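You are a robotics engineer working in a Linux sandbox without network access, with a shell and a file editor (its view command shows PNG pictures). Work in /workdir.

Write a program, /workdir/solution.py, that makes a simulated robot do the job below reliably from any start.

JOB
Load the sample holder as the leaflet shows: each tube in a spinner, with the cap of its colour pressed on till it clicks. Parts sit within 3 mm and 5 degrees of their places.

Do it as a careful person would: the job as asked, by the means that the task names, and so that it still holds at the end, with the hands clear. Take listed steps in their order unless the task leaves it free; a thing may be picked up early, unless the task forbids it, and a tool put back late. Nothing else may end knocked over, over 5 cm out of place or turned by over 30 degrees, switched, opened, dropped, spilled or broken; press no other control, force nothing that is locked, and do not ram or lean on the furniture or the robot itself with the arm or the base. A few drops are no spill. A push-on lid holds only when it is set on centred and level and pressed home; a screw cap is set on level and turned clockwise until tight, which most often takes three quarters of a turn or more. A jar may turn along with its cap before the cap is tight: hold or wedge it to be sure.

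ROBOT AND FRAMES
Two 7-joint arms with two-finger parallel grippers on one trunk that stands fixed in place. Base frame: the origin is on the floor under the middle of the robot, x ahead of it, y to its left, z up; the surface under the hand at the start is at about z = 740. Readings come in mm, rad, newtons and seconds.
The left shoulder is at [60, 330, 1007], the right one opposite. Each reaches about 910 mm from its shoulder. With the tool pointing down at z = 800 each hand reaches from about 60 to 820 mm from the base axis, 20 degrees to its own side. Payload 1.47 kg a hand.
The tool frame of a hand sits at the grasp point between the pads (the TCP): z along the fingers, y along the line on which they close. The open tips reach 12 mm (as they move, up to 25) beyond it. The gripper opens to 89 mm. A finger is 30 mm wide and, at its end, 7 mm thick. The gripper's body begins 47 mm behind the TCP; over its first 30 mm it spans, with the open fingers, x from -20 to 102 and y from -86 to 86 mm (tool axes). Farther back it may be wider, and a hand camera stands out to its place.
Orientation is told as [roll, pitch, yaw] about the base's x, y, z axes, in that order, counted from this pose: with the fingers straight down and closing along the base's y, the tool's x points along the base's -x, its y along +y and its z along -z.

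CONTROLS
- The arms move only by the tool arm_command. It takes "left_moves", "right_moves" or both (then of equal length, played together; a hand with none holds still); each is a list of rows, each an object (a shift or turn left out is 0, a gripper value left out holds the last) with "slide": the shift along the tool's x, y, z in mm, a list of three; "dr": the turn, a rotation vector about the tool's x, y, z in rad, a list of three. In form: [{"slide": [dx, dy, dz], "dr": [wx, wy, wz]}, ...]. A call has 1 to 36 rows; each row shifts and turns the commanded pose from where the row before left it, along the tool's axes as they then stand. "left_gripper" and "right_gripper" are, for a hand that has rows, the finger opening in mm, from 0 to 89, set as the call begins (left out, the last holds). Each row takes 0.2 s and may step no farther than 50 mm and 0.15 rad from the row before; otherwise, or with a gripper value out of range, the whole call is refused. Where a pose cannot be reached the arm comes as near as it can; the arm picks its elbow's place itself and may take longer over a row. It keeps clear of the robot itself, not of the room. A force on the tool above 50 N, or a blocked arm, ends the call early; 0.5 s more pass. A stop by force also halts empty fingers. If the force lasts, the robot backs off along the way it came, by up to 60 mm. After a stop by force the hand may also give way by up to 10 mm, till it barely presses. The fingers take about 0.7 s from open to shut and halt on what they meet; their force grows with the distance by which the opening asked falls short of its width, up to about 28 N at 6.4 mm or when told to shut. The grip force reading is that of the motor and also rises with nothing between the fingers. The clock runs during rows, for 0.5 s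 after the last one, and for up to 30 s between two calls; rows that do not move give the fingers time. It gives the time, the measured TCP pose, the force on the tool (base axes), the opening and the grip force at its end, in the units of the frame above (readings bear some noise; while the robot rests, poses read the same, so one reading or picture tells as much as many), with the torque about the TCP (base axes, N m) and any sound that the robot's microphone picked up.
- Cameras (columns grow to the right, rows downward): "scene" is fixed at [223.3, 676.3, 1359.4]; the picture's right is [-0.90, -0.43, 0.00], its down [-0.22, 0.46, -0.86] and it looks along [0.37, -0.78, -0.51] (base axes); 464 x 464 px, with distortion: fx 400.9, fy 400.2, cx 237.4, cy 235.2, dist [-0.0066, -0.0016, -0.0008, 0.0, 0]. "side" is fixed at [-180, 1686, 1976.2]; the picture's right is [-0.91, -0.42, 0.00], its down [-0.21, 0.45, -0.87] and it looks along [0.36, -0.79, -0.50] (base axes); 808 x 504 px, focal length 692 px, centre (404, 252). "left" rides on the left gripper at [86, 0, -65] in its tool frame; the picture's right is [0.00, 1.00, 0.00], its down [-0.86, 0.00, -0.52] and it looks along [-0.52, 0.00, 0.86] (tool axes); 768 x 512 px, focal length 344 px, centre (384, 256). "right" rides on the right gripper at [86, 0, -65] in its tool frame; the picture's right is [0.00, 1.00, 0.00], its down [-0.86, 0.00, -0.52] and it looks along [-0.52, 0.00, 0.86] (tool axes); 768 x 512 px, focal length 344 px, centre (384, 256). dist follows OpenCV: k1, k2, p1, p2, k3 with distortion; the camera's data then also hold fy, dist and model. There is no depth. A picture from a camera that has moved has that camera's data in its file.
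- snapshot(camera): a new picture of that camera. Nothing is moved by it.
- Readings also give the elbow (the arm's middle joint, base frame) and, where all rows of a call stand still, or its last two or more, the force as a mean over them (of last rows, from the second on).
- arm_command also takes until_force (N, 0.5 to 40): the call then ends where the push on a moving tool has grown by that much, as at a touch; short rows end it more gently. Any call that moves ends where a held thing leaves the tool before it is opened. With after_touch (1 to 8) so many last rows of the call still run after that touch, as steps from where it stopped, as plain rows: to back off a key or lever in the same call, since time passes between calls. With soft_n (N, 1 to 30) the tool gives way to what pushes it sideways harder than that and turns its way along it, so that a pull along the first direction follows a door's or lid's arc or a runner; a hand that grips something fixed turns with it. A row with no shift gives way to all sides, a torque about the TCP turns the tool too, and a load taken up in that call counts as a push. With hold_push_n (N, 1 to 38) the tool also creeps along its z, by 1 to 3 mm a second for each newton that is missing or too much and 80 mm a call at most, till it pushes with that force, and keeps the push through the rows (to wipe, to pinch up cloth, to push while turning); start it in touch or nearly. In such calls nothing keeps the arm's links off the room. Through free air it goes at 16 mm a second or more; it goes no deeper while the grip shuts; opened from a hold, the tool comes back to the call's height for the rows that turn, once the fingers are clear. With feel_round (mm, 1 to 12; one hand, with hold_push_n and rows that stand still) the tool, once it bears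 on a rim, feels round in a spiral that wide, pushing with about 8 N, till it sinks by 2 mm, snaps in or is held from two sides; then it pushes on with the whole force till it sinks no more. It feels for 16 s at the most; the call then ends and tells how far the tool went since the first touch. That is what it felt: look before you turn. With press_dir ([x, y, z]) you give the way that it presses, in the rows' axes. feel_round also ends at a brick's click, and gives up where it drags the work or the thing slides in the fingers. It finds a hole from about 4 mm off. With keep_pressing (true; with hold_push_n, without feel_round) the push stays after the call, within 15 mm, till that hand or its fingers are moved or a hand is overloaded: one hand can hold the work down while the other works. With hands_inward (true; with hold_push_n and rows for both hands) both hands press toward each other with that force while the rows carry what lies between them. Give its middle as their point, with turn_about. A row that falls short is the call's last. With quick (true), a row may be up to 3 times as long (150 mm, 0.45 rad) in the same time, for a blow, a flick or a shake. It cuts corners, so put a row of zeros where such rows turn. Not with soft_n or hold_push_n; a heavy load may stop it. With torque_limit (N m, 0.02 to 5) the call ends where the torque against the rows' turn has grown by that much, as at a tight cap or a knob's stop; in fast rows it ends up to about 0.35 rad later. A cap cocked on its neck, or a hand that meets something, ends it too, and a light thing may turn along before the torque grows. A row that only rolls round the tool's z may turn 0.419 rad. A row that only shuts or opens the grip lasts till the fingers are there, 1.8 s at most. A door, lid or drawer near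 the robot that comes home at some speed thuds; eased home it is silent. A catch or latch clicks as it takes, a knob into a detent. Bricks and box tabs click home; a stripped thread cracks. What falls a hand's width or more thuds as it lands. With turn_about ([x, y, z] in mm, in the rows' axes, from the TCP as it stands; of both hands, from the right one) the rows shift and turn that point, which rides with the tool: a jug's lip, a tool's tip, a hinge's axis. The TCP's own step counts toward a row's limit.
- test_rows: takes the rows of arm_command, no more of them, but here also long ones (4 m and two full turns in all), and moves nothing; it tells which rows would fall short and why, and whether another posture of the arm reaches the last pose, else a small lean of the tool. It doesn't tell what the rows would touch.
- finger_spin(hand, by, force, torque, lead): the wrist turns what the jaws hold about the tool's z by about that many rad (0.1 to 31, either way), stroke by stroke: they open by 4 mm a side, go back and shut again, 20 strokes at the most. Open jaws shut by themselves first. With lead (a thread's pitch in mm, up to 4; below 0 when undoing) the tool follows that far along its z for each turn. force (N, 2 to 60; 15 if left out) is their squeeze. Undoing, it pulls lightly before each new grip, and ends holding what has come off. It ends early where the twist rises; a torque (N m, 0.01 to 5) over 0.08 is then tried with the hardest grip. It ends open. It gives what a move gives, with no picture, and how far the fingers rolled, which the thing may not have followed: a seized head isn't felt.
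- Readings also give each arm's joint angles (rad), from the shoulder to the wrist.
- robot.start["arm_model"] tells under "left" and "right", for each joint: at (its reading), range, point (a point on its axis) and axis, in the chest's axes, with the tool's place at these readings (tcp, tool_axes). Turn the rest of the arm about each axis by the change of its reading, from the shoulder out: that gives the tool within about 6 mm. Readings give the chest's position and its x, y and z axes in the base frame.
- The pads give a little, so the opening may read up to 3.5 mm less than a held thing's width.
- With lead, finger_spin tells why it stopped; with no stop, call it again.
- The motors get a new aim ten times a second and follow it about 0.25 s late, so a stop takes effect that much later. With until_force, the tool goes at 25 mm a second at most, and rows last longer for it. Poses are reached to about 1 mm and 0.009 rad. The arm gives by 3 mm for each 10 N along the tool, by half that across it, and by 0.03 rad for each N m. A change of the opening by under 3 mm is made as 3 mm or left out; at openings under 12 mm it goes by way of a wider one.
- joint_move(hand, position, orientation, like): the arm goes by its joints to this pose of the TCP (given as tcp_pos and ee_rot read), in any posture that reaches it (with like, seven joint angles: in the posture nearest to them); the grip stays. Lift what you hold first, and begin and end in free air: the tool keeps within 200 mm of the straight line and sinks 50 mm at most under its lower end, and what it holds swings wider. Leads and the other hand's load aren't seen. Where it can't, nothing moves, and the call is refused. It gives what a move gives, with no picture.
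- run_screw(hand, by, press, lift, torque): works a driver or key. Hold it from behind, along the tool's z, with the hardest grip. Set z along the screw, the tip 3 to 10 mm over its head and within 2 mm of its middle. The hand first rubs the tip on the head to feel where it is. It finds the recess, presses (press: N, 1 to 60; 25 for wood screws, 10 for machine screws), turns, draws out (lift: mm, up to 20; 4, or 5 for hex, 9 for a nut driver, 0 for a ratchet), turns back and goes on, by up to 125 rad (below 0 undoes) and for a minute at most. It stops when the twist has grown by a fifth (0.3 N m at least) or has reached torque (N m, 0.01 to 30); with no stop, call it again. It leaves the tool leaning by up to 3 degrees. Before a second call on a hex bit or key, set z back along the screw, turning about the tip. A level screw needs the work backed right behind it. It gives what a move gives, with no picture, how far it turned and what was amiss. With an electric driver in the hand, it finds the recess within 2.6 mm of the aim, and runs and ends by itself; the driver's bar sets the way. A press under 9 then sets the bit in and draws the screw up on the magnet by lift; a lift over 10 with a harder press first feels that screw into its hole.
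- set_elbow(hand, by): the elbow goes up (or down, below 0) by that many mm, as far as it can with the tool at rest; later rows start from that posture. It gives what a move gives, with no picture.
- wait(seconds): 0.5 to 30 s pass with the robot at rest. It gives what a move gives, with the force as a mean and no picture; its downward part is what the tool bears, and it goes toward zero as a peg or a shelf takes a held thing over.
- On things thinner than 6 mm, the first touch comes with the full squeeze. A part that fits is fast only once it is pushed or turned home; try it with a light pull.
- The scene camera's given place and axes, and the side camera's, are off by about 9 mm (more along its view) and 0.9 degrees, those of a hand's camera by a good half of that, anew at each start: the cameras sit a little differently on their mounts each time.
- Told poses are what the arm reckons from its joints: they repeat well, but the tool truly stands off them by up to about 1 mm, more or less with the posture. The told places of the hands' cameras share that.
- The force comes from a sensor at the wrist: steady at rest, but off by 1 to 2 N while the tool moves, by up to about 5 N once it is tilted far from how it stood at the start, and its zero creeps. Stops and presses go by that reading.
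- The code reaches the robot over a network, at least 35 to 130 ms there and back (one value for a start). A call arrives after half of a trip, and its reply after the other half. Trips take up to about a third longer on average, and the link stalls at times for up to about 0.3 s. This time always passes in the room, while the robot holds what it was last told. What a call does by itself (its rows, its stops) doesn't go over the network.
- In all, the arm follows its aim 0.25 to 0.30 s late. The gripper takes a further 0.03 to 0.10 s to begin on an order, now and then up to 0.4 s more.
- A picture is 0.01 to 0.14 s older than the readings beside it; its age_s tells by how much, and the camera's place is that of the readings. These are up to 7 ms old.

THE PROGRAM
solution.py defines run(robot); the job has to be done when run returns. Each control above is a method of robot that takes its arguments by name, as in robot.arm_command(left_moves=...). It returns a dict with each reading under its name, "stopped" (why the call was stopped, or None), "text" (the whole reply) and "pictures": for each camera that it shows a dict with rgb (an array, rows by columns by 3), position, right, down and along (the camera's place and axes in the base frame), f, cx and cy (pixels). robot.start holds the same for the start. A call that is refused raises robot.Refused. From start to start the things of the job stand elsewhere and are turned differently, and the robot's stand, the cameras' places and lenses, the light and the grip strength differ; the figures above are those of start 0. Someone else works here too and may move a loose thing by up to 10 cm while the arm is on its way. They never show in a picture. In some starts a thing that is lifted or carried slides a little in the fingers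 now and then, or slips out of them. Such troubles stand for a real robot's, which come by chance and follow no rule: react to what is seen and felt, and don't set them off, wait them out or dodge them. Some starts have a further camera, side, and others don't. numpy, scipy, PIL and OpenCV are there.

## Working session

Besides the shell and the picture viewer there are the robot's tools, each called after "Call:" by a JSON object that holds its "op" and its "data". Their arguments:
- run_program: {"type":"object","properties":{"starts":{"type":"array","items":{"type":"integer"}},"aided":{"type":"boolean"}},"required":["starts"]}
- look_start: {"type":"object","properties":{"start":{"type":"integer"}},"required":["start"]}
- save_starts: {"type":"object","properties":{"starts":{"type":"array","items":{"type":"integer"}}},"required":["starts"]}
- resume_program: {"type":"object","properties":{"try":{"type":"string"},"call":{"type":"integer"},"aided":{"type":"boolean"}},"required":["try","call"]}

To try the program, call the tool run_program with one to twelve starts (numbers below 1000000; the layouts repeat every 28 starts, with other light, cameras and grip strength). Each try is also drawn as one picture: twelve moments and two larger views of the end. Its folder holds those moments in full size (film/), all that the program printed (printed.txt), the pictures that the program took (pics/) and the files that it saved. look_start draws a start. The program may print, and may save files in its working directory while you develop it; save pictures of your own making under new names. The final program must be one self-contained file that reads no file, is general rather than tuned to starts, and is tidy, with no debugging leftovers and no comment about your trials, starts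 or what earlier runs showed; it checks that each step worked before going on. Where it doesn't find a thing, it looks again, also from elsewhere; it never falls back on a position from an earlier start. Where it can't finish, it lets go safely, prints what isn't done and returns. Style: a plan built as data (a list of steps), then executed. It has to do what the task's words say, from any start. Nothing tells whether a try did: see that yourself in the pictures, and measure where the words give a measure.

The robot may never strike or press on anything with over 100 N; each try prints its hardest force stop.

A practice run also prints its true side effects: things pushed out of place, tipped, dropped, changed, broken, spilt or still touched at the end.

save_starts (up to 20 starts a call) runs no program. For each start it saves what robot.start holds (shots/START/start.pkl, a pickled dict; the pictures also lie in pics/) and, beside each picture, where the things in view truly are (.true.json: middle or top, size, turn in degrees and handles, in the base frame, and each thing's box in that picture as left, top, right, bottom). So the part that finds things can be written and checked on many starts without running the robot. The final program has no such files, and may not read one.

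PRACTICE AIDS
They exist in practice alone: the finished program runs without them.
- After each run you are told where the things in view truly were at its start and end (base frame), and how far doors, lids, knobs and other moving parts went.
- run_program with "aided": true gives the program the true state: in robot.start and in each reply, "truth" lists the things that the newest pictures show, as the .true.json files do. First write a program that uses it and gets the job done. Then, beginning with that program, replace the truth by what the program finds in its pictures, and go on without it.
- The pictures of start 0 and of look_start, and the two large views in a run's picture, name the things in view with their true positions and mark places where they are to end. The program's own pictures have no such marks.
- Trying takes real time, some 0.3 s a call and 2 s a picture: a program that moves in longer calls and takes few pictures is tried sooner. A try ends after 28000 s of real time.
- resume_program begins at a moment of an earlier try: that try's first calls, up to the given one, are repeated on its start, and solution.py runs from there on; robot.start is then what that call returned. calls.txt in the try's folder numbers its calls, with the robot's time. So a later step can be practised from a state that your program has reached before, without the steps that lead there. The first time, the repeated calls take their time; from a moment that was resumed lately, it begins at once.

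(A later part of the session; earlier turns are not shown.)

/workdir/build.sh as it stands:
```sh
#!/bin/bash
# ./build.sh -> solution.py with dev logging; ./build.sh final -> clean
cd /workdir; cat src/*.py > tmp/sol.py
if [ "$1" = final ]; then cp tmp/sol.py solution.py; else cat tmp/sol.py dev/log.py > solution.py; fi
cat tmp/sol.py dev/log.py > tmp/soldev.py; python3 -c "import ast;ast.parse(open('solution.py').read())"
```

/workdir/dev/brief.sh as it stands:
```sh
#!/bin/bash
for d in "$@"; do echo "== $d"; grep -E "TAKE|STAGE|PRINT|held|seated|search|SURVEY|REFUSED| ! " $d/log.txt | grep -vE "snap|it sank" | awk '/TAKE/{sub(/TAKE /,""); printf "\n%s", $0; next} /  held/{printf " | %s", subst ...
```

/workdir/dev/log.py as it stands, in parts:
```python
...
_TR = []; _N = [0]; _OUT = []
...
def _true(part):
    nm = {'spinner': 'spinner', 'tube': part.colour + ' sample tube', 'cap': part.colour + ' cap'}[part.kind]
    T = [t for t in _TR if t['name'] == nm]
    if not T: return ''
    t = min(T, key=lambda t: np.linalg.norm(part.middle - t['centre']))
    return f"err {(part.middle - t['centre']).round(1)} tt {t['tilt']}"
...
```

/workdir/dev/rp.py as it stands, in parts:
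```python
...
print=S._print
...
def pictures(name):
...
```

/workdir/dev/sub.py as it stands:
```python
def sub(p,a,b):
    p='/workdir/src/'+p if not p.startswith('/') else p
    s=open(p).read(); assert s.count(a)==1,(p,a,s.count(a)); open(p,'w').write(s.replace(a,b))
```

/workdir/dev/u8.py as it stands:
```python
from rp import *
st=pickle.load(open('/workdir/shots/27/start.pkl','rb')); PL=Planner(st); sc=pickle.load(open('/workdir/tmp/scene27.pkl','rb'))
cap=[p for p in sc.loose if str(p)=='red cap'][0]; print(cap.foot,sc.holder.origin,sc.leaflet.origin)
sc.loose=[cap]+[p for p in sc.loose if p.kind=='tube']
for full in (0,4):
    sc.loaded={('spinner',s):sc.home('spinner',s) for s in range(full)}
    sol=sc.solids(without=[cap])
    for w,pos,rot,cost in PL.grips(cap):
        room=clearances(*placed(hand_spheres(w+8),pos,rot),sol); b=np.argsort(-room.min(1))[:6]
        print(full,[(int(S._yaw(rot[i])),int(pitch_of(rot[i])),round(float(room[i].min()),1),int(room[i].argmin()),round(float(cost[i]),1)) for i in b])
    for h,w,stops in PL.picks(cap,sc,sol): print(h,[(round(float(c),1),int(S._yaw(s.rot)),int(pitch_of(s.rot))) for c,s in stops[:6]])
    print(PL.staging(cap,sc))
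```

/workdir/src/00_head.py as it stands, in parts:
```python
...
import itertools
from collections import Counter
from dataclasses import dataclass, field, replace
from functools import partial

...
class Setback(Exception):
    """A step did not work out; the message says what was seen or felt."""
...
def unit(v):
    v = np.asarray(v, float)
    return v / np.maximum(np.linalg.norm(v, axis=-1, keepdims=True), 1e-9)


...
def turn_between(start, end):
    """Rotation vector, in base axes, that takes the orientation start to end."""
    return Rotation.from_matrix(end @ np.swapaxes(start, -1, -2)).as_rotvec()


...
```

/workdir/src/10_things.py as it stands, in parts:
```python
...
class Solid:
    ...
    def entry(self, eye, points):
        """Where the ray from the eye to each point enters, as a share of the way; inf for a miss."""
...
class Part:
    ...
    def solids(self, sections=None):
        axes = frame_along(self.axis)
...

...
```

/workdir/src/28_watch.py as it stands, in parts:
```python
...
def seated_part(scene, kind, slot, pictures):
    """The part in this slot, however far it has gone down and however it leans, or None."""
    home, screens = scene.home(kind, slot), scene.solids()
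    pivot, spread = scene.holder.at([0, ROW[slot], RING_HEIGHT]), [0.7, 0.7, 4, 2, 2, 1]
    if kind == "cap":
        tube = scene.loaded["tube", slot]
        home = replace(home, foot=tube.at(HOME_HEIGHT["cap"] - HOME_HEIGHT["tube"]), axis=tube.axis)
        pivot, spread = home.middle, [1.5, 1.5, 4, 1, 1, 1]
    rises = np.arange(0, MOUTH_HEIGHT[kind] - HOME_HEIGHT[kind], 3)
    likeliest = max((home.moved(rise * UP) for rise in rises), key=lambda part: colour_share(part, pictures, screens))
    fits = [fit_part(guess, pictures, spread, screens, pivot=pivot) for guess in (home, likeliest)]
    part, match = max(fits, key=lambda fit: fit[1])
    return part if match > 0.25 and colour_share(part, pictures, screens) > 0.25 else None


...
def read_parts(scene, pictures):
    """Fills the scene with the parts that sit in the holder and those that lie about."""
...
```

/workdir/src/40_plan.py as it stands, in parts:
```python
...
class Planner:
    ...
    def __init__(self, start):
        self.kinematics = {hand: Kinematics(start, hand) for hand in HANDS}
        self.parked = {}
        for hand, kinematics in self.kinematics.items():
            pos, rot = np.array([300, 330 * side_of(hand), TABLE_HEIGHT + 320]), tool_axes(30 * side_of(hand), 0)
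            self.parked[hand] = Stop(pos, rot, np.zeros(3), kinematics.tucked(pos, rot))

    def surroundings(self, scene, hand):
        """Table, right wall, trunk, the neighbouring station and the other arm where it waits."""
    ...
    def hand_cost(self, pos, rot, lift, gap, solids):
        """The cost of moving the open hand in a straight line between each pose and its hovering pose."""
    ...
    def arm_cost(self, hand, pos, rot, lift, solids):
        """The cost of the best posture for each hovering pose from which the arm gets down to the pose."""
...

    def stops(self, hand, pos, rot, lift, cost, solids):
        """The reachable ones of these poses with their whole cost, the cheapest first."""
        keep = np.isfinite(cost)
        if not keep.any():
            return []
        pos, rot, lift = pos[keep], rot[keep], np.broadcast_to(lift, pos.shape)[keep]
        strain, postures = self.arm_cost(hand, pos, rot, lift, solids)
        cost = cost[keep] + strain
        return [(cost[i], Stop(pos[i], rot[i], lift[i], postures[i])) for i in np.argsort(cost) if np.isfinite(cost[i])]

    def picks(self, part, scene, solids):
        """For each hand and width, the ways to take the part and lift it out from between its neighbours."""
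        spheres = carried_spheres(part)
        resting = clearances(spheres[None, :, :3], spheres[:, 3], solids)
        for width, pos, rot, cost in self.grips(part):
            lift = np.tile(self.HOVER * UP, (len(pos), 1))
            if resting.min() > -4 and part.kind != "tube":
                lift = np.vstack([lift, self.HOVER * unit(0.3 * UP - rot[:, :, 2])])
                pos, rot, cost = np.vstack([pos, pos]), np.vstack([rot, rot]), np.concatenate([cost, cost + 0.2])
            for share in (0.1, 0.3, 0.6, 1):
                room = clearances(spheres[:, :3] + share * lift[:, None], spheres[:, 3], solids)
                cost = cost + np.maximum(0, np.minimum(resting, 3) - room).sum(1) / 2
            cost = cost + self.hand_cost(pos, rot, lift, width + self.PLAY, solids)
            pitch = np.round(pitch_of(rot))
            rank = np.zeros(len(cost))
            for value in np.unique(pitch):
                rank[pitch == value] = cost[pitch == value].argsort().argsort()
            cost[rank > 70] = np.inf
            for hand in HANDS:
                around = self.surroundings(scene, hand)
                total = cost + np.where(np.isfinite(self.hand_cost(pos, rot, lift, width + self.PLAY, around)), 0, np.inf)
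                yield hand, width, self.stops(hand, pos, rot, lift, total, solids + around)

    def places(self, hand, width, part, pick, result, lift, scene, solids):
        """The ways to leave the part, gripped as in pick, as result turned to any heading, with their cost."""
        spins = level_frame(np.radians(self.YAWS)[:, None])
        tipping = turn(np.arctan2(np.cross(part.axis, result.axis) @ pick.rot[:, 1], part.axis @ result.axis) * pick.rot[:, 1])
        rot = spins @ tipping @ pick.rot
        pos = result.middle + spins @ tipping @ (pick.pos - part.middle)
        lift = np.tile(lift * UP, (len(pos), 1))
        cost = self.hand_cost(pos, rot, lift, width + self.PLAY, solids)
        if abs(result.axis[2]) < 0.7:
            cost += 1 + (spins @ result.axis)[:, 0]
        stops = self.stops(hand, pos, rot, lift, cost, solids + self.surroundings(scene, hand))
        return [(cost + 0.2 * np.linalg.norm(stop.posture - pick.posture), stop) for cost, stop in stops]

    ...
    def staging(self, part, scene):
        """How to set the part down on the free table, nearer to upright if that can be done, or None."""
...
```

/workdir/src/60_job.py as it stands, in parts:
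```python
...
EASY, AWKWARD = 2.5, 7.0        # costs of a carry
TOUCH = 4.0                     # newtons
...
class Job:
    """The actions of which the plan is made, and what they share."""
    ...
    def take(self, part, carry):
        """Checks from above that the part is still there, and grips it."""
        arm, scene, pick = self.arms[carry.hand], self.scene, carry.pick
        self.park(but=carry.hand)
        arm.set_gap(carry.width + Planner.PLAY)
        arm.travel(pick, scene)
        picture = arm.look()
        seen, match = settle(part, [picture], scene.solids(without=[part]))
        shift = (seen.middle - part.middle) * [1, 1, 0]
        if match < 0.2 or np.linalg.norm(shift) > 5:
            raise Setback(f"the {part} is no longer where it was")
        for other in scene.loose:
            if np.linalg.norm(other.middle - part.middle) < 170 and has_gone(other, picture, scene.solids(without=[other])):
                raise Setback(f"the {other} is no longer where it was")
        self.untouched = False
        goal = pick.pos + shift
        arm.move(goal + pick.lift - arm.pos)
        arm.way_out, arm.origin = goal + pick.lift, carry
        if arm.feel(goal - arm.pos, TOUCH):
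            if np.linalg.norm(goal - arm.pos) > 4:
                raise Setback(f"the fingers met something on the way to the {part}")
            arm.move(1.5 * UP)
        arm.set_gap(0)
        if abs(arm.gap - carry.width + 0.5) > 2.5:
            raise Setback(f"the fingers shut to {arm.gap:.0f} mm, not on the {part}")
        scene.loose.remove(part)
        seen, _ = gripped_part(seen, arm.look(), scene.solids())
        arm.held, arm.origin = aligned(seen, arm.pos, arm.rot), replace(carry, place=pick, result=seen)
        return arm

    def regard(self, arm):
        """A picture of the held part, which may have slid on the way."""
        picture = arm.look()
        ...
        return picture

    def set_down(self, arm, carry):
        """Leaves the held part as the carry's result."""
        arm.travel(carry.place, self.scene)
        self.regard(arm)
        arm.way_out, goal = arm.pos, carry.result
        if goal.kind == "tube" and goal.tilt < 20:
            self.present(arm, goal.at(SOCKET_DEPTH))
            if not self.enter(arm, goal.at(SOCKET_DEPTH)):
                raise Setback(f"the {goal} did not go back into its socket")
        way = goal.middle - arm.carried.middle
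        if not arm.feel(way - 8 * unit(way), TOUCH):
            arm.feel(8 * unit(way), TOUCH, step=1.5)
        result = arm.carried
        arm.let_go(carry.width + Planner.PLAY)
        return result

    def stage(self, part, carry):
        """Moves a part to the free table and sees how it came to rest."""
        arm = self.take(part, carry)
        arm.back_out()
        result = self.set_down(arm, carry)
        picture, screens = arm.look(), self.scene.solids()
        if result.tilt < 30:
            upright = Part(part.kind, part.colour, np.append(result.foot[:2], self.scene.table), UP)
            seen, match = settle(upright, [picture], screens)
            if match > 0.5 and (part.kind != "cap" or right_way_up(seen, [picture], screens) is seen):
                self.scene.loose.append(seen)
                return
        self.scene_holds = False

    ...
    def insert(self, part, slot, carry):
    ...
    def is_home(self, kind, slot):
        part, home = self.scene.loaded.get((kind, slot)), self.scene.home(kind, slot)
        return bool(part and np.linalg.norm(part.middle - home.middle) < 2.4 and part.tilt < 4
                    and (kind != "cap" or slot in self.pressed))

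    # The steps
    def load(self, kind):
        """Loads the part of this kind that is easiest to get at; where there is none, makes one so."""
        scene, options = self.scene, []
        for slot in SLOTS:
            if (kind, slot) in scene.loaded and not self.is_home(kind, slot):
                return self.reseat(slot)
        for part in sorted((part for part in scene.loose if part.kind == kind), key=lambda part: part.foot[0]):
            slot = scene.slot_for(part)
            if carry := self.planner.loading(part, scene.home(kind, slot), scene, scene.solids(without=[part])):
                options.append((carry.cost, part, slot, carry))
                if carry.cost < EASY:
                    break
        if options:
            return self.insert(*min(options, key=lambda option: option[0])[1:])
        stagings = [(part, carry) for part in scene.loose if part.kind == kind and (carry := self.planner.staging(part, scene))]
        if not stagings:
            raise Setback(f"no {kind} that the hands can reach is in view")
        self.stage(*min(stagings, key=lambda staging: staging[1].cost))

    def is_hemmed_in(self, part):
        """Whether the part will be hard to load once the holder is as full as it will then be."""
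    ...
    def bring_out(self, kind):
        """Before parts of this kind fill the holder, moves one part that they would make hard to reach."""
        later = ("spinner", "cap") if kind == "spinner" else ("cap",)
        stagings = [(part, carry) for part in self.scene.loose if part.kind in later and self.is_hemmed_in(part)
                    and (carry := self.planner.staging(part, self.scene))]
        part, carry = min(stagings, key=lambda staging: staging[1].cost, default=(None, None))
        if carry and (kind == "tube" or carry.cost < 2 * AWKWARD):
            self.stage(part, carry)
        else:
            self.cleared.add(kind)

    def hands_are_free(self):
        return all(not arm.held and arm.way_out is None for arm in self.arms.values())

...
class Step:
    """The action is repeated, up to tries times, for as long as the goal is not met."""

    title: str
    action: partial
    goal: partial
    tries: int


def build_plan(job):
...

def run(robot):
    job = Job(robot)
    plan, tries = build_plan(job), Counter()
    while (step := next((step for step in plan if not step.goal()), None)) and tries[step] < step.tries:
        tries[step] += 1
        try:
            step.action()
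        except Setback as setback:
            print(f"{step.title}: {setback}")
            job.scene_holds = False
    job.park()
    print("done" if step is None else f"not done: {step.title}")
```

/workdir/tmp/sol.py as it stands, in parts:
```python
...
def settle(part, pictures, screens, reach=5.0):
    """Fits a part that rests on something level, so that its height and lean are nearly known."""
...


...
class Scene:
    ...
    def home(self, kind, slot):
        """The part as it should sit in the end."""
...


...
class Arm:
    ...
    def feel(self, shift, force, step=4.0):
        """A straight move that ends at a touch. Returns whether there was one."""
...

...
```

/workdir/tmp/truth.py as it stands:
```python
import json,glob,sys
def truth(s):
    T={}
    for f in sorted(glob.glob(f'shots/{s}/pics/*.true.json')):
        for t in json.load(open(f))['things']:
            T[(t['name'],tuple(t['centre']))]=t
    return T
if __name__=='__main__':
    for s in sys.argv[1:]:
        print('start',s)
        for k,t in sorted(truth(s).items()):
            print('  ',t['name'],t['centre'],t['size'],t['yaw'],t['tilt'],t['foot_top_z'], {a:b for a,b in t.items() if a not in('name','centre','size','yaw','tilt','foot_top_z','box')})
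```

View /workdir/start0/pics/000_scene.png

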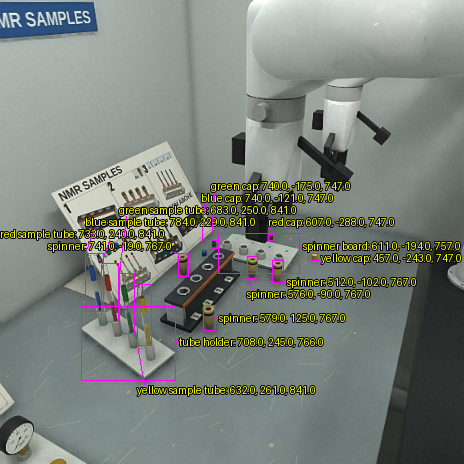

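```bash
cd /workdir && ls runs/016_start27 runs/016_start27/film; dev/brief.sh runs/016_start27 | head -60; cat dev/t8.py; python3 tmp/truth.py 27
```

```text
runs/016_start27:
calls.txt
film
film.png
log.txt
pics
printed.txt
rec.pkl
solution.py

runs/016_start27/film:
00_0s.png
01_35s.png
02_109s.png
03_188s.png
04_266s.png
05_403s.png
06_635s.png
07_872s.png
08_1096s.png
09_1287s.png
10_1599s.png
11_1850s.png
== runs/016_start27

 37 SURVEY loaded loose [rt695,268, yt592,255, bt747,275, gt643,262, ts726,101, ts746,-94t91, ts714,-20, ts607,70, rc698,-13, yc640,-288, bc556,-271t91, gc582,-91]
 37 STAGE to [ 400. -135. 750.] t21
 37 blue cap [ 556. -271. 748.] t91 r 2.3 w15 y-104 p15 -> y-149 p-55 | dt0.0 t21.5 m0.89
 93 SURVEY loaded loose [rt695,269, yt592,255, bt747,275, gt643,262, ts727,101, ts746,-94t92, ts714,-20, ts607,70, rc699,-13, yc641,-289, bc436,-121t180, gc582,-91]
 93 STAGE to [ 400. -135. 752.] t110
 93 blue cap [ 436. -121. 747.] t180 r 3.6 w15 y90 p55 -> y180 p-15 | dt0.0 t109.6 m0.6
 151 SURVEY loaded loose [rt695,268, yt592,255, bt747,275, gt644,262, ts727,101, ts746,-94t91, ts714,-20, ts607,70, rc698,-13, yc641,-288, bc408,-135t91, gc582,-90]
 151 STAGE to [475. 135. 750.] t21
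 151 blue cap [ 408. -135. 747.] t91 l 2.7 w15 y-0 p-15 -> y75 p55 | dt0.0 t20.8 m0.77
 170 STAGE to [ 400. -135. 753.] t91
 170 spinner [746. -94. 753.] t91 r 7.0 w25 y63 p-25 -> y-177 p-25 | dt11.1 t101.6 m0.
 229 SURVEY loaded loose [rt695,268, yt592,255, bt747,275, gt643,262, ts727,101, ts397,-137t89, ts714,-20, ts607,70, rc698,-13, yc641,-289, bc475,139, gc582,-91]
 229 STAGE to [430. 30. 768.] t1
 229 spinner [ 397. -137. 752.] t89 l 2.3 w25 y3 p-35 -> y18 p55 | dt8.1 t8.6 m0.88 
 249 spinner [432. 31. 768.] t1 l 0.4 w25 y150 p-15 -> y-150 p-14 | dt0.2 t0.8 m0.72 | [ 0.89 -0.09 -0.06] t1.3 
 275 spinner [607. 70. 780.] t0 r 2.0 w25 y-0 p-15 -> y-0 p-15 | dt0.2 t0.5 m0.63 | [-0.43 -1.15 -0.27] t1.7 
 298 spinner [714. -20. 767.] t0 r 0.3 w25 y-0 p-15 -> y-0 p-15 | dt0.2 t0.2 m0.82 | [-0.56 -1.11 -0.04] t2.2 
 322 spinner [727. 101. 768.] t0 l 0.8 w25 y-45 p-15 -> y-60 p-15 | dt0.1 t0.5 m0.79 | [1.15 1.18 0.23] t0.6 err
 349 yellow tube [592. 255. 841.] t1 l 0.5 w10 y-180 p-15 -> y-90 p-14 | dt0.1 t0.3 m0.79 | [ 0.3 0.36 -0.44] t0.3 
 375 green tube [643. 262. 841.] t1 l 0.7 w10 y15 p-15 -> y-15 p-16 | dt0.1 t0.5 m0.82 | [ 0.56 0.27 -0.38] t0.9 
 402 red tube [695. 268. 841.] t0 l 0.2 w10 y-30 p-15 -> y-45 p-15 | dt0.0 t0.5 m0.72 | [ 0.15 -0.05 -0.27] t0.6 
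 430 blue tube [747. 275. 841.] t0 l 0.3 w10 y-30 p-15 -> y-60 p-15 | dt0.2 t0.3 m0.83 | [ 0.59 0.49 -0.77] t0.7 
 452 blue cap [475. 139. 748.] t0 r 0.7 w15 y135 p-15 -> y75 p-15 | dt0.0 t0.3 m0.77 | [-0.18 -0.63 1.04] t0.0 
 481 green cap [582. -91. 747.] t1 l 0.8 w15 y45 p-15 -> y-0 p-14 | dt0.0 t0.9 m0.70 | [0.4 0.67 0.33] t0.1 err
 512 yellow cap [ 641. -289. 747.] t0 r 0.9 w15 y-180 p-15 -> y60 p-15 | dt0.0 t0.2 m0.78 | [-0.15 -1.37 -0.01] t0.1 
 540 PRINT load cap 4 of 4: no cap that the hands can reach is in view
 580 SURVEY loaded s0:0.4 t0:1.4 s1:0.2 t1:0.8 s2:0.2 t2:0.4 s3:0.6 t3:0.5 loose [rc699,-12]
 580 PRINT load cap 1 of 4: no cap that the hands can reach is in view
 618 SURVEY loaded s0:0.5 t0:0.9 s1:0.7 t1:0.6 c1:0.8 s2:0.6 t2:0.7 c2:1.7 s3:0.7 t3:0.5 loose [rc699,-13]
 618 PRINT load cap 3 of 4: no cap that the hands can reach is in view
 656 SURVEY loaded s0:0.5 t0:1.5 s1:0.5 t1:0.3 c1:0.8 s2:0.4 t2:0.7 s3:0.7 t3:0.3 loose [rc699,-12]
 656 PRINT load cap 2 of 4: no cap that the hands can reach is in view
 694 SURVEY loaded s0:0.6 t0:1.5 s1:0.3 t1:0.3 s2:0.5 t2:0.5 c2:1.6 s3:0.8 t3:0.3 loose [rc699,-13]
 694 PRINT load cap 2 of 4: no cap that the hands can reach is in view
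 732 SURVEY loaded s0:0.4 t0:1.1 s1:0.9 t1:0.6 c1:1.1 s2:0.7 t2:0.7 s3:0.5 t3:0.5 loose [rc699,-12]
 732 PRINT load cap 2 of 4: no cap that the hands can reach is in view
 770 SURVEY loaded s0:0.3 t0:1.2 s1:0.9 t1:0.4 c1:0.8 s2:0.5 t2:0.7 s3:0.7 t3:0.4 loose [rc699,-13]
 770 PRINT load cap 2 of 4: no cap that the hands can reach is in view
 808 SURVEY loaded s0:0.4 t0:1.3 s1:0.3 t1:0.8 s2:0.3 t2:0.4 s3:0.5 t3:0.4 loose [rc699,-12]
 808 PRINT load cap 1 of 4: no cap that the hands can reach is in view
 846 SURVEY loaded s0:1.0 t0:1.6 s1:0.5 t1:0.8 c1:0.6 s2:0.2 t2:0.6 s3:0.7 t3:1.0 loose [rc698,-13]
 846 PRINT load cap 2 of 4: no cap that the hands can reach is in view
 884 SURVEY loaded s0:0.2 t0:1.2 s1:0.7 t1:0.2 c1:1.0 s2:0.4 t2:0.9 s3:0.7 t3:0.4 loose [rc699,-12]
 884 PRINT load cap 2 of 4: no cap that the hands can reach is in view
 922 SURVEY loaded s0:0.4 t0:1.4 s1:0.5 t1:0.3 c1:0.7 s2:0.5 t2:0.4 c2:1.6 s3:0.8 t3:0.2 loose [rc699,-13]
 922 PRINT load cap 3 of 4: no cap that the hands can reach is in view
 960 SURVEY loaded s0:0.3 t0:1.1 s1:0.8 t1:0.4 c1:1.0 s2:0.6 t2:0.8 s3:0.7 t3:0.6 loose [rc698,-12]
 960 PRINT load cap 2 of 4: no cap that the hands can reach is in view
 998 SURVEY loaded s0:0.3 t0:1.1 s1:0.7 t1:0.5 c1:1.0 s2:0.7 t2:0.9 c2:1.9 s3:0.8 t3:0.3 loose [rc699,-12]
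 998 PRINT load cap 3 of 4: no cap that the hands can reach is in view
1036 SURVEY loaded s0:0.4 t0:1.5 s1:0.5 t1:0.7 s2:0.5 t2:0.7 s3:1.0 t3:0.2 loose [rc698,-12]
1036 PRINT load cap 1 of 4: no cap that the hands can reach is in view
1074 SURVEY loaded s0:0.5 t0:1.3 s1:0.5 t1:0.2 c1:0.8 s2:0.5 t2:0.7 s3:0.6 t3:0.5 loose [rc699,-13]
1076 PRINT not done: load cap 2 of 4

from lib import *
from multiprocessing import Pool
yawof=lambda R: np.degrees(np.arctan2(-R[0,1],R[1,1]))
def show(c):
    if not c: return 'NONE'
    return f'{c.hand[0]} {c.cost:.1f} w{c.width:.0f} y{yawof(c.pick.rot):.0f} p{pitch_of(c.pick.rot):.0f} -> y{yawof(c.place.rot):.0f} p{pitch_of(c.place.rot):.0f}'
def one(n):
    S=pickle.load(open(f'/workdir/tmp/scene{n}.pkl','rb')); st=pickle.load(open(f'/workdir/shots/{n}/start.pkl','rb'))
    PL=Planner(st); o=[f'== {n}']
    for p in list(S.loose):
        t=time.time()
        slot=0 if p.kind=='spinner' else S.order.index(p.colour)
        others=[S.home(k,i) for k in {'spinner':['spinner'],'tube':['spinner','tube'],'cap':['spinner','tube','cap']}[p.kind] for i in range(4) if (k,i)!=(p.kind,slot)]
        if p.kind=='tube': others+=[q for q in S.loose if q.kind=='tube' and q.foot[0]>p.foot[0]+5]
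        if p.kind=='spinner': others+=[q for q in S.loose if q.kind=='tube']
        sol=S.fixtures()+[s for q in others for s in q.solids()]
        c=PL.loading(p,S.home(p.kind,slot),S,sol); s=f' {p} {p.middle[:2].round()} t{p.tilt:.0f} {show(c)}'
        if not c or c.cost>6: c=PL.staging(p,S); s+=f' STAGE {show(c)} '+(f'{c.result.middle.round()} {c.result.tilt:.0f}' if c else '')
        o.append(s+' %.1fs'%(time.time()-t))
    return '\n'.join(o)
if __name__=='__main__':
  with Pool(2) as p:
    for r in p.imap(one,[int(a) for a in sys.argv[1:]] or ALL): print(r)
start 27
   blue cap [557.0, -270.0, 747.0] [15.0, 15.0, 15.0] -15.0 89 [737.0, 758.0] {}
   blue sample tube [746.0, 275.0, 841.0] [10.0, 10.0, 178.0] -83.0 0 [752.0, 930.0] {}
   green cap [582.0, -91.0, 747.0] [15.0, 15.0, 15.0] -114.0 0 [740.0, 755.0] {}
   green sample tube [643.0, 261.0, 841.0] [10.0, 10.0, 178.0] -83.0 0 [752.0, 930.0] {}
   red cap [698.0, -13.0, 747.0] [15.0, 15.0, 15.0] 91.0 0 [740.0, 755.0] {}
   red sample tube [694.0, 268.0, 841.0] [10.0, 10.0, 178.0] -83.0 0 [752.0, 930.0] {}
   spinner [606.0, 70.0, 779.0] [25.0, 25.0, 55.0] 135.0 0 [752.0, 807.0] {}
   spinner [713.0, -20.0, 767.0] [25.0, 25.0, 55.0] 132.0 0 [740.0, 795.0] {}
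   spinner [726.0, 100.0, 767.0] [25.0, 25.0, 55.0] -128.0 0 [740.0, 795.0] {}
   spinner [746.0, -94.0, 753.0] [25.0, 25.0, 55.0] 153.0 90 [736.0, 769.0] {}
   spinner board [622.0, -179.0, 757.0] [120.0, 210.0, 34.0] -90.0 0 [740.0, 774.0] {}
   tube holder [668.0, 265.0, 766.0] [80.0, 210.0, 52.0] -83.0 0 [740.0, 792.0] {}
   yellow cap [641.0, -288.0, 747.0] [15.0, 15.0, 15.0] 33.0 0 [740.0, 755.0] {}
   yellow sample tube [591.0, 255.0, 841.0] [10.0, 10.0, 178.0] -83.0 0 [752.0, 930.0] {}
```

View /workdir/runs/016_start27/film.png

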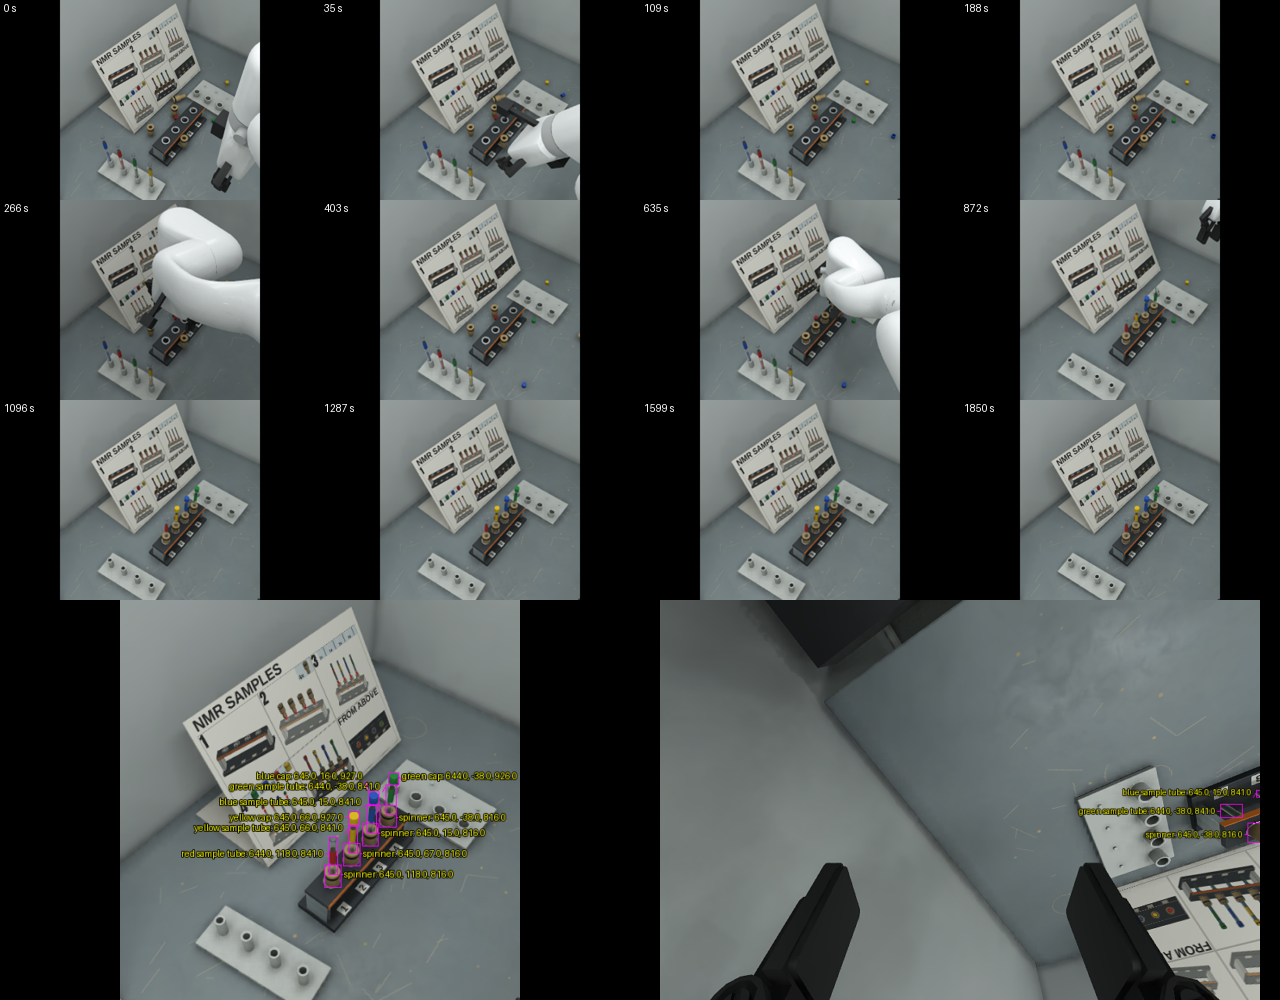

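```bash
cd /workdir && ./build.sh && cd dev && OMP_NUM_THREADS=1 python3 u8.py | cut -c1-400; cat lib.py | head -60
```

```text
[699.4  -13.04 739.48] [645.9   40.39 740.  ] [776. -72. 740.]
0 [(-180, 0, 7.5, 0, 1.2), (0, 0, 6.0, 3, 1.2), (0, 15, 4.6, 0, 2.2), (0, 35, 4.1, 0, 2.1), (0, 25, 4.0, 0, 2.9), (-15, 35, 3.8, 0, 3.3)]
left [(7.0, -180, 15), (7.2, -180, 15)]
right [(7.0, -180, 15), (7.2, -180, 15)]
Carry(cost=np.float64(7.5655538868173755), hand='left', width=15.0, pick=Stop(pos=array([705.39, -13.  , 769.46]), rot=array([[ 0.97,  0.  ,  0.26],
       [ 0.  , -1.  ,  0.  ],
       [ 0.26, -0.  , -0.97]]), lift=array([ 0.,  0., 60.]), posture=array([ 0.52,  0.91,  0.  ,  1.16, -0.17,  0.86,  0.62])), place=Stop(pos=array([475.  , 141.12, 770.1 ]), rot=array([[ 0.  ,  1.  ,  0.  ],
       [ 0.97, -0.  ,  0.26],
       [ 0.26, -0.  , -0.97]]), lift=array([ 0.,  0., 60.]), posture=array([ 0.52,  0.24,  0.  ,  2.15, -0.29,  0.9 ,  2.29])), result=Part(kind='cap', colour='red', foot=array([475.04, 135.12, 740.13]), axis=array([-0.01, -0.02,  1.  ])))
4 [(0, 35, 4.1, 0, 2.1), (0, 25, 4.0, 0, 2.9), (-15, 35, 3.8, 0, 3.3), (15, 35, 3.7, 0, 3.3), (0, 15, 3.5, 26, 2.2), (0, 35, 3.5, 18, 3.3)]
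left []
right []
None
import sys,time; sys.path.insert(0,'/workdir/tmp'); sys.path.insert(0,'/workdir/dev')
from sol import *
from sv import survey,ALL,grid,gam,pickle
np.set_printoptions(precision=2,suppress=True,linewidth=200)
def pics(n):
    out=[];T={}
    for x in survey(n):
        h=x['hand'];r=x['read']
        out.append(Picture(x['pic'],h,np.array(r[h+'_tcp_pos']),Rotation.from_euler('xyz',r[h+'_ee_rot']).as_matrix()@TOOL_DOWN,r[h+'_finger_gap']))
        for t in x['truth']: T[(t['name'],tuple(t['centre']))]=t
    return out,list(T.values())
def cal(n):
    P,T=pics(n); m,H=calibrate(P,740)
    for h in HANDS:
        g=colour_gains([p for p in P if p.hand==h])
        for p in P:
            if p.hand==h:p.correct(m[h],g)
    return P,T,m,H
def overlay(p,parts,S=5,pad=12,centre=None,size=None,screens=()):
    pts=np.vstack([q.outline(p.eye)[0] for q in parts]); uv=p.project(pts)
    lo=np.maximum(uv.min(0)-pad,0).astype(int); hi=np.minimum(uv.max(0)+pad,[767,511]).astype(int)
    im=cv2.resize(gam(p.rgb[lo[1]:hi[1],lo[0]:hi[0]].astype(np.uint8),.7),None,fx=S,fy=S,interpolation=cv2.INTER_CUBIC)
    for u,s in zip((uv-lo+.5)*S-.5,p.sees(pts,screens)): cv2.circle(im,(round(u[0]),round(u[1])),1,(255,0,255) if s else (0,255,255),-1)
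    return im
```

```bash
cd /workdir && cp -r src tmp/src_016 && cat > tmp/e1.py <<'EOF'
import sys; sys.path.insert(0,'/workdir/dev')
from sub import sub
sub('28_watch.py','''        tube = scene.loaded["tube", slot]
''','''        tube = scene.loaded["tube", slot]
        screens = scene.solids(without=[tube])
''')
sub('40_plan.py','''    def stops(self, hand, pos, rot, lift, cost, solids):
        """The reachable ones of these poses with their whole cost, the cheapest first."""
        keep = np.isfinite(cost)
        if not keep.any():
            return []
        pos, rot, lift = pos[keep], rot[keep], np.broadcast_to(lift, pos.shape)[keep]
        strain, postures = self.arm_cost(hand, pos, rot, lift, solids)
''','''    def stops(self, hand, width, pos, rot, lift, cost, scene, solids):
        """The reachable ones of these poses with their whole cost, the cheapest first."""
        around = self.surroundings(scene, hand)
        keep = np.isfinite(cost + self.hand_cost(pos, rot, lift, width + self.PLAY, around))
        if not keep.any():
            return []
        pos, rot, lift = pos[keep], rot[keep], lift[keep]
        strain, postures = self.arm_cost(hand, pos, rot, lift, solids + around)
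''')
sub('40_plan.py','''            cost = cost + self.hand_cost(pos, rot, lift, width + self.PLAY, solids)
''','''            for failed in self.failed:
                alike = np.linalg.norm(pos - failed.pos, axis=1) / 30 + np.linalg.norm(turn_between(failed.rot, rot), axis=1)
                cost = cost + 4 * np.maximum(0, 1 - alike)
            cost = cost + self.hand_cost(pos, rot, lift, width + self.PLAY, solids)
''')
sub('40_plan.py','''                around = self.surroundings(scene, hand)
                total = cost + np.where(np.isfinite(self.hand_cost(pos, rot, lift, width + self.PLAY, around)), 0, np.inf)
                yield hand, width, self.stops(hand, pos, rot, lift, total, solids + around)
''','''                yield hand, width, self.stops(hand, width, pos, rot, lift, cost, scene, solids)
''')
sub('40_plan.py','''self.stops(hand, pos, rot, lift, cost, solids + self.surroundings(scene, hand))''','''self.stops(hand, width, pos, rot, lift, cost, scene, solids)''')
sub('40_plan.py','''        self.parked = {}
''','''        self.failed = []        # picks that did not get hold of their part
        self.parked = {}
''')
sub('60_job.py','''        arm.way_out, arm.origin = goal + pick.lift, carry
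''','''        arm.way_out, arm.origin = goal + pick.lift, carry
        self.planner.failed.append(pick)
''')
sub('60_job.py','''        scene.loose.remove(part)
''','''        self.planner.failed.pop()
        scene.loose.remove(part)
''')
sub('60_job.py','''        self.regard(arm)
        arm.way_out, goal = arm.pos, carry.result
        if goal.kind == "tube" and goal.tilt < 20:
''','''        arm.way_out, goal = arm.pos, carry.result
        if goal.kind == "tube" and goal.tilt < 20:
            self.regard(arm)
''')
sub('60_job.py','''        if not arm.feel(way - 8 * unit(way), TOUCH):
            arm.feel(8 * unit(way), TOUCH, step=1.5)
        result = arm.carried
''','''        if not arm.feel(way - 15 * unit(way), TOUCH):
            arm.feel(15 * unit(way), TOUCH, step=1.5)
        result = arm.carried
        if np.linalg.norm(result.middle - goal.middle) > 18:
            raise Setback(f"something is in the way of setting the {goal} down")
''')
sub('60_job.py','''settle(upright, [picture], screens)''','''settle(upright, [picture], screens, reach=8)''')
sub('60_job.py','''        stagings = [(part, carry) for part in scene.loose if part.kind == kind and (carry := self.planner.staging(part, scene))]
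        if not stagings:
            raise Setback(f"no {kind} that the hands can reach is in view")
        self.stage(*min(stagings, key=lambda staging: staging[1].cost))
''','''        if not self.make_room([part for part in scene.loose if part.kind == kind], np.inf):
            raise Setback(f"no {kind} that the hands can reach is in view")

    def make_room(self, parts, limit):
        """Moves one of these parts to the free table, or first one that stands in its way. Returns whether it did."""
        def stagings(parts):
            carries = [(part, self.planner.staging(part, self.scene)) for part in parts]
            return sorted((entry for entry in carries if entry[1] and entry[1].cost < limit), key=lambda entry: entry[1].cost)

        choices = stagings(parts)
        if not choices or choices[0][1].cost > AWKWARD:
            neighbours = [other for other in self.scene.loose if other.kind != "tube" and other not in parts
                          and any(np.hypot(*(other.middle - part.middle)[:2]) < 70 for part in parts)]
            choices = [entry for entry in stagings(neighbours) if entry[1].cost < AWKWARD] or choices
        if choices:
            self.stage(*choices[0])
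        return bool(choices)
''')
sub('60_job.py','''        stagings = [(part, carry) for part in self.scene.loose if part.kind in later and self.is_hemmed_in(part)
                    and (carry := self.planner.staging(part, self.scene))]
        part, carry = min(stagings, key=lambda staging: staging[1].cost, default=(None, None))
        if carry and (kind == "tube" or carry.cost < 2 * AWKWARD):
            self.stage(part, carry)
        else:
            self.cleared.add(kind)
''','''        hemmed = [part for part in self.scene.loose if part.kind in later and self.is_hemmed_in(part)]
        if not self.make_room(hemmed, 2 * AWKWARD if kind == "spinner" else np.inf):
            self.cleared.add(kind)
''')
sub('60_job.py','''        part, home = self.scene.loaded.get((kind, slot)), self.scene.home(kind, slot)
        return bool(part and np.linalg.norm(part.middle - home.middle) < 2.4 and part.tilt < 4
                    and (kind != "cap" or slot in self.pressed))
''','''        part = self.scene and self.scene.loaded.get((kind, slot))
        return bool(part and np.linalg.norm(part.middle - self.scene.home(kind, slot).middle) < 2.4 and part.tilt < 4
                    and (kind != "cap" or slot in self.pressed))
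''')
sub('60_job.py','''    def hands_are_free(self):
''','''    def is_parked(self):
        return all(np.linalg.norm(arm.pos - self.planner.parked[hand].pos) < 30 for hand, arm in self.arms.items())

    def hands_are_free(self):
''')
sub('60_job.py','''    action: partial
    goal: partial
''','''    action: Callable
    goal: Callable
''')
sub('00_head.py','''from collections import Counter
''','''from collections import Counter
from collections.abc import Callable
''')
s=open('/workdir/src/60_job.py').read()
s=s[:s.index('def run(robot):')]+'''def execute(plan, job):
    """Works at the first step whose goal is not met, until there is none or it has used up its tries."""
    tries = Counter()
    while (step := next((step for step in plan if not step.goal()), None)) and tries[step] < step.tries:
        tries[step] += 1
        try:
            step.action()
        except Setback as setback:
            print(f"{step.title}: {setback}")
            job.scene_holds = False


def run(robot):
    job = Job(robot)
    plan = build_plan(job)
    execute(plan, job)
    execute([plan[0], Step("draw the hands back", job.park, job.is_parked, 3)], job)
    undone = [step.title for step in plan if not step.goal()]
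    print("not done: " + "; ".join(undone) if undone else "done: the holder is loaded")
'''
open('/workdir/src/60_job.py','w').write(s)
EOF
python3 tmp/e1.py && ./build.sh && cat > dev/u9.py <<'EOF'
"final survey re-read offline: u9.py run..."
from rp import *
for name in sys.argv[1:]:
    P,sc=pictures(name); last=list(P.values())[-16:]
    read_parts(sc,last)
    T={}
    for p in last:
        for t in p.truth or []: T[t['name'],tuple(t['centre'])]=t
    S._TR[:]=list(T.values())
    print(name,[f'{k[0][0]}{k[1]}:{np.linalg.norm(p.middle - sc.home(*k).middle):.1f}/t{p.tilt:.0f}' for k,p in sc.loaded.items()],[str(p) for p in sc.loose])
    print([S._true(p) for k,p in sc.loaded.items() if k[0]=='cap'])
EOF
cd dev && OMP_NUM_THREADS=1 python3 u9.py 016_start0 016_start14 016_start3 016_start27
```

```text
016_start0 ['s0:0.7/t0', 't0:1.2/t1', 'c0:0.9/t0', 's1:0.9/t0', 't1:1.1/t1', 'c1:0.7/t1', 's2:0.6/t0', 't2:0.8/t0', 'c2:0.6/t0', 's3:0.5/t0', 't3:0.7/t1', 'c3:0.6/t0'] []
['err [ 0.7  0.8 -0.2] tt 0', 'err [ 1.2  0.5 -0.3] tt 1', 'err [ 0.8  0.6 -0.4] tt 0', 'err [ 1.2  0.7 -0.5] tt 0']
016_start14 ['s0:0.6/t1', 't0:1.1/t0', 'c0:0.5/t0', 's1:0.9/t1', 't1:1.2/t0', 'c1:0.6/t1', 's2:0.8/t0', 't2:0.8/t0', 'c2:0.4/t0', 's3:0.5/t0', 't3:1.0/t0', 'c3:0.3/t0'] []
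['err [-0.6 -0.   0.5] tt 0', 'err [-0.6  0.1 -0.5] tt 0', 'err [-0.5  0.  -0.6] tt 0', 'err [-0.5  0.  -0.8] tt 0']
016_start3 ['s0:0.9/t1', 't0:0.7/t1', 'c0:1.2/t1', 's1:0.8/t0', 't1:0.4/t1', 'c1:1.0/t1', 's2:0.9/t1', 't2:0.7/t0', 'c2:0.3/t0', 's3:0.9/t1', 't3:0.9/t0', 'c3:0.4/t0'] []
['err [-0.6  1.2 -0.2] tt 0', 'err [-0.7  0.9 -0.2] tt 0', 'err [ 0.1  1.2 -0.9] tt 0', 'err [-0.7  0.8  0.3] tt 0']
016_start27 ['s0:0.5/t1', 't0:1.3/t1', 's1:0.5/t0', 't1:0.2/t1', 'c1:0.8/t1', 's2:0.5/t0', 't2:0.7/t1', 'c2:1.5/t0', 's3:0.6/t0', 't3:0.5/t0', 'c3:0.3/t0'] ['red cap']
['err [ 1.   0.8 -0.8] tt 0', 'err [ 0.8 -0.1 -1. ] tt 1', 'err [ 0.7  0.5 -0. ] tt 0']
```

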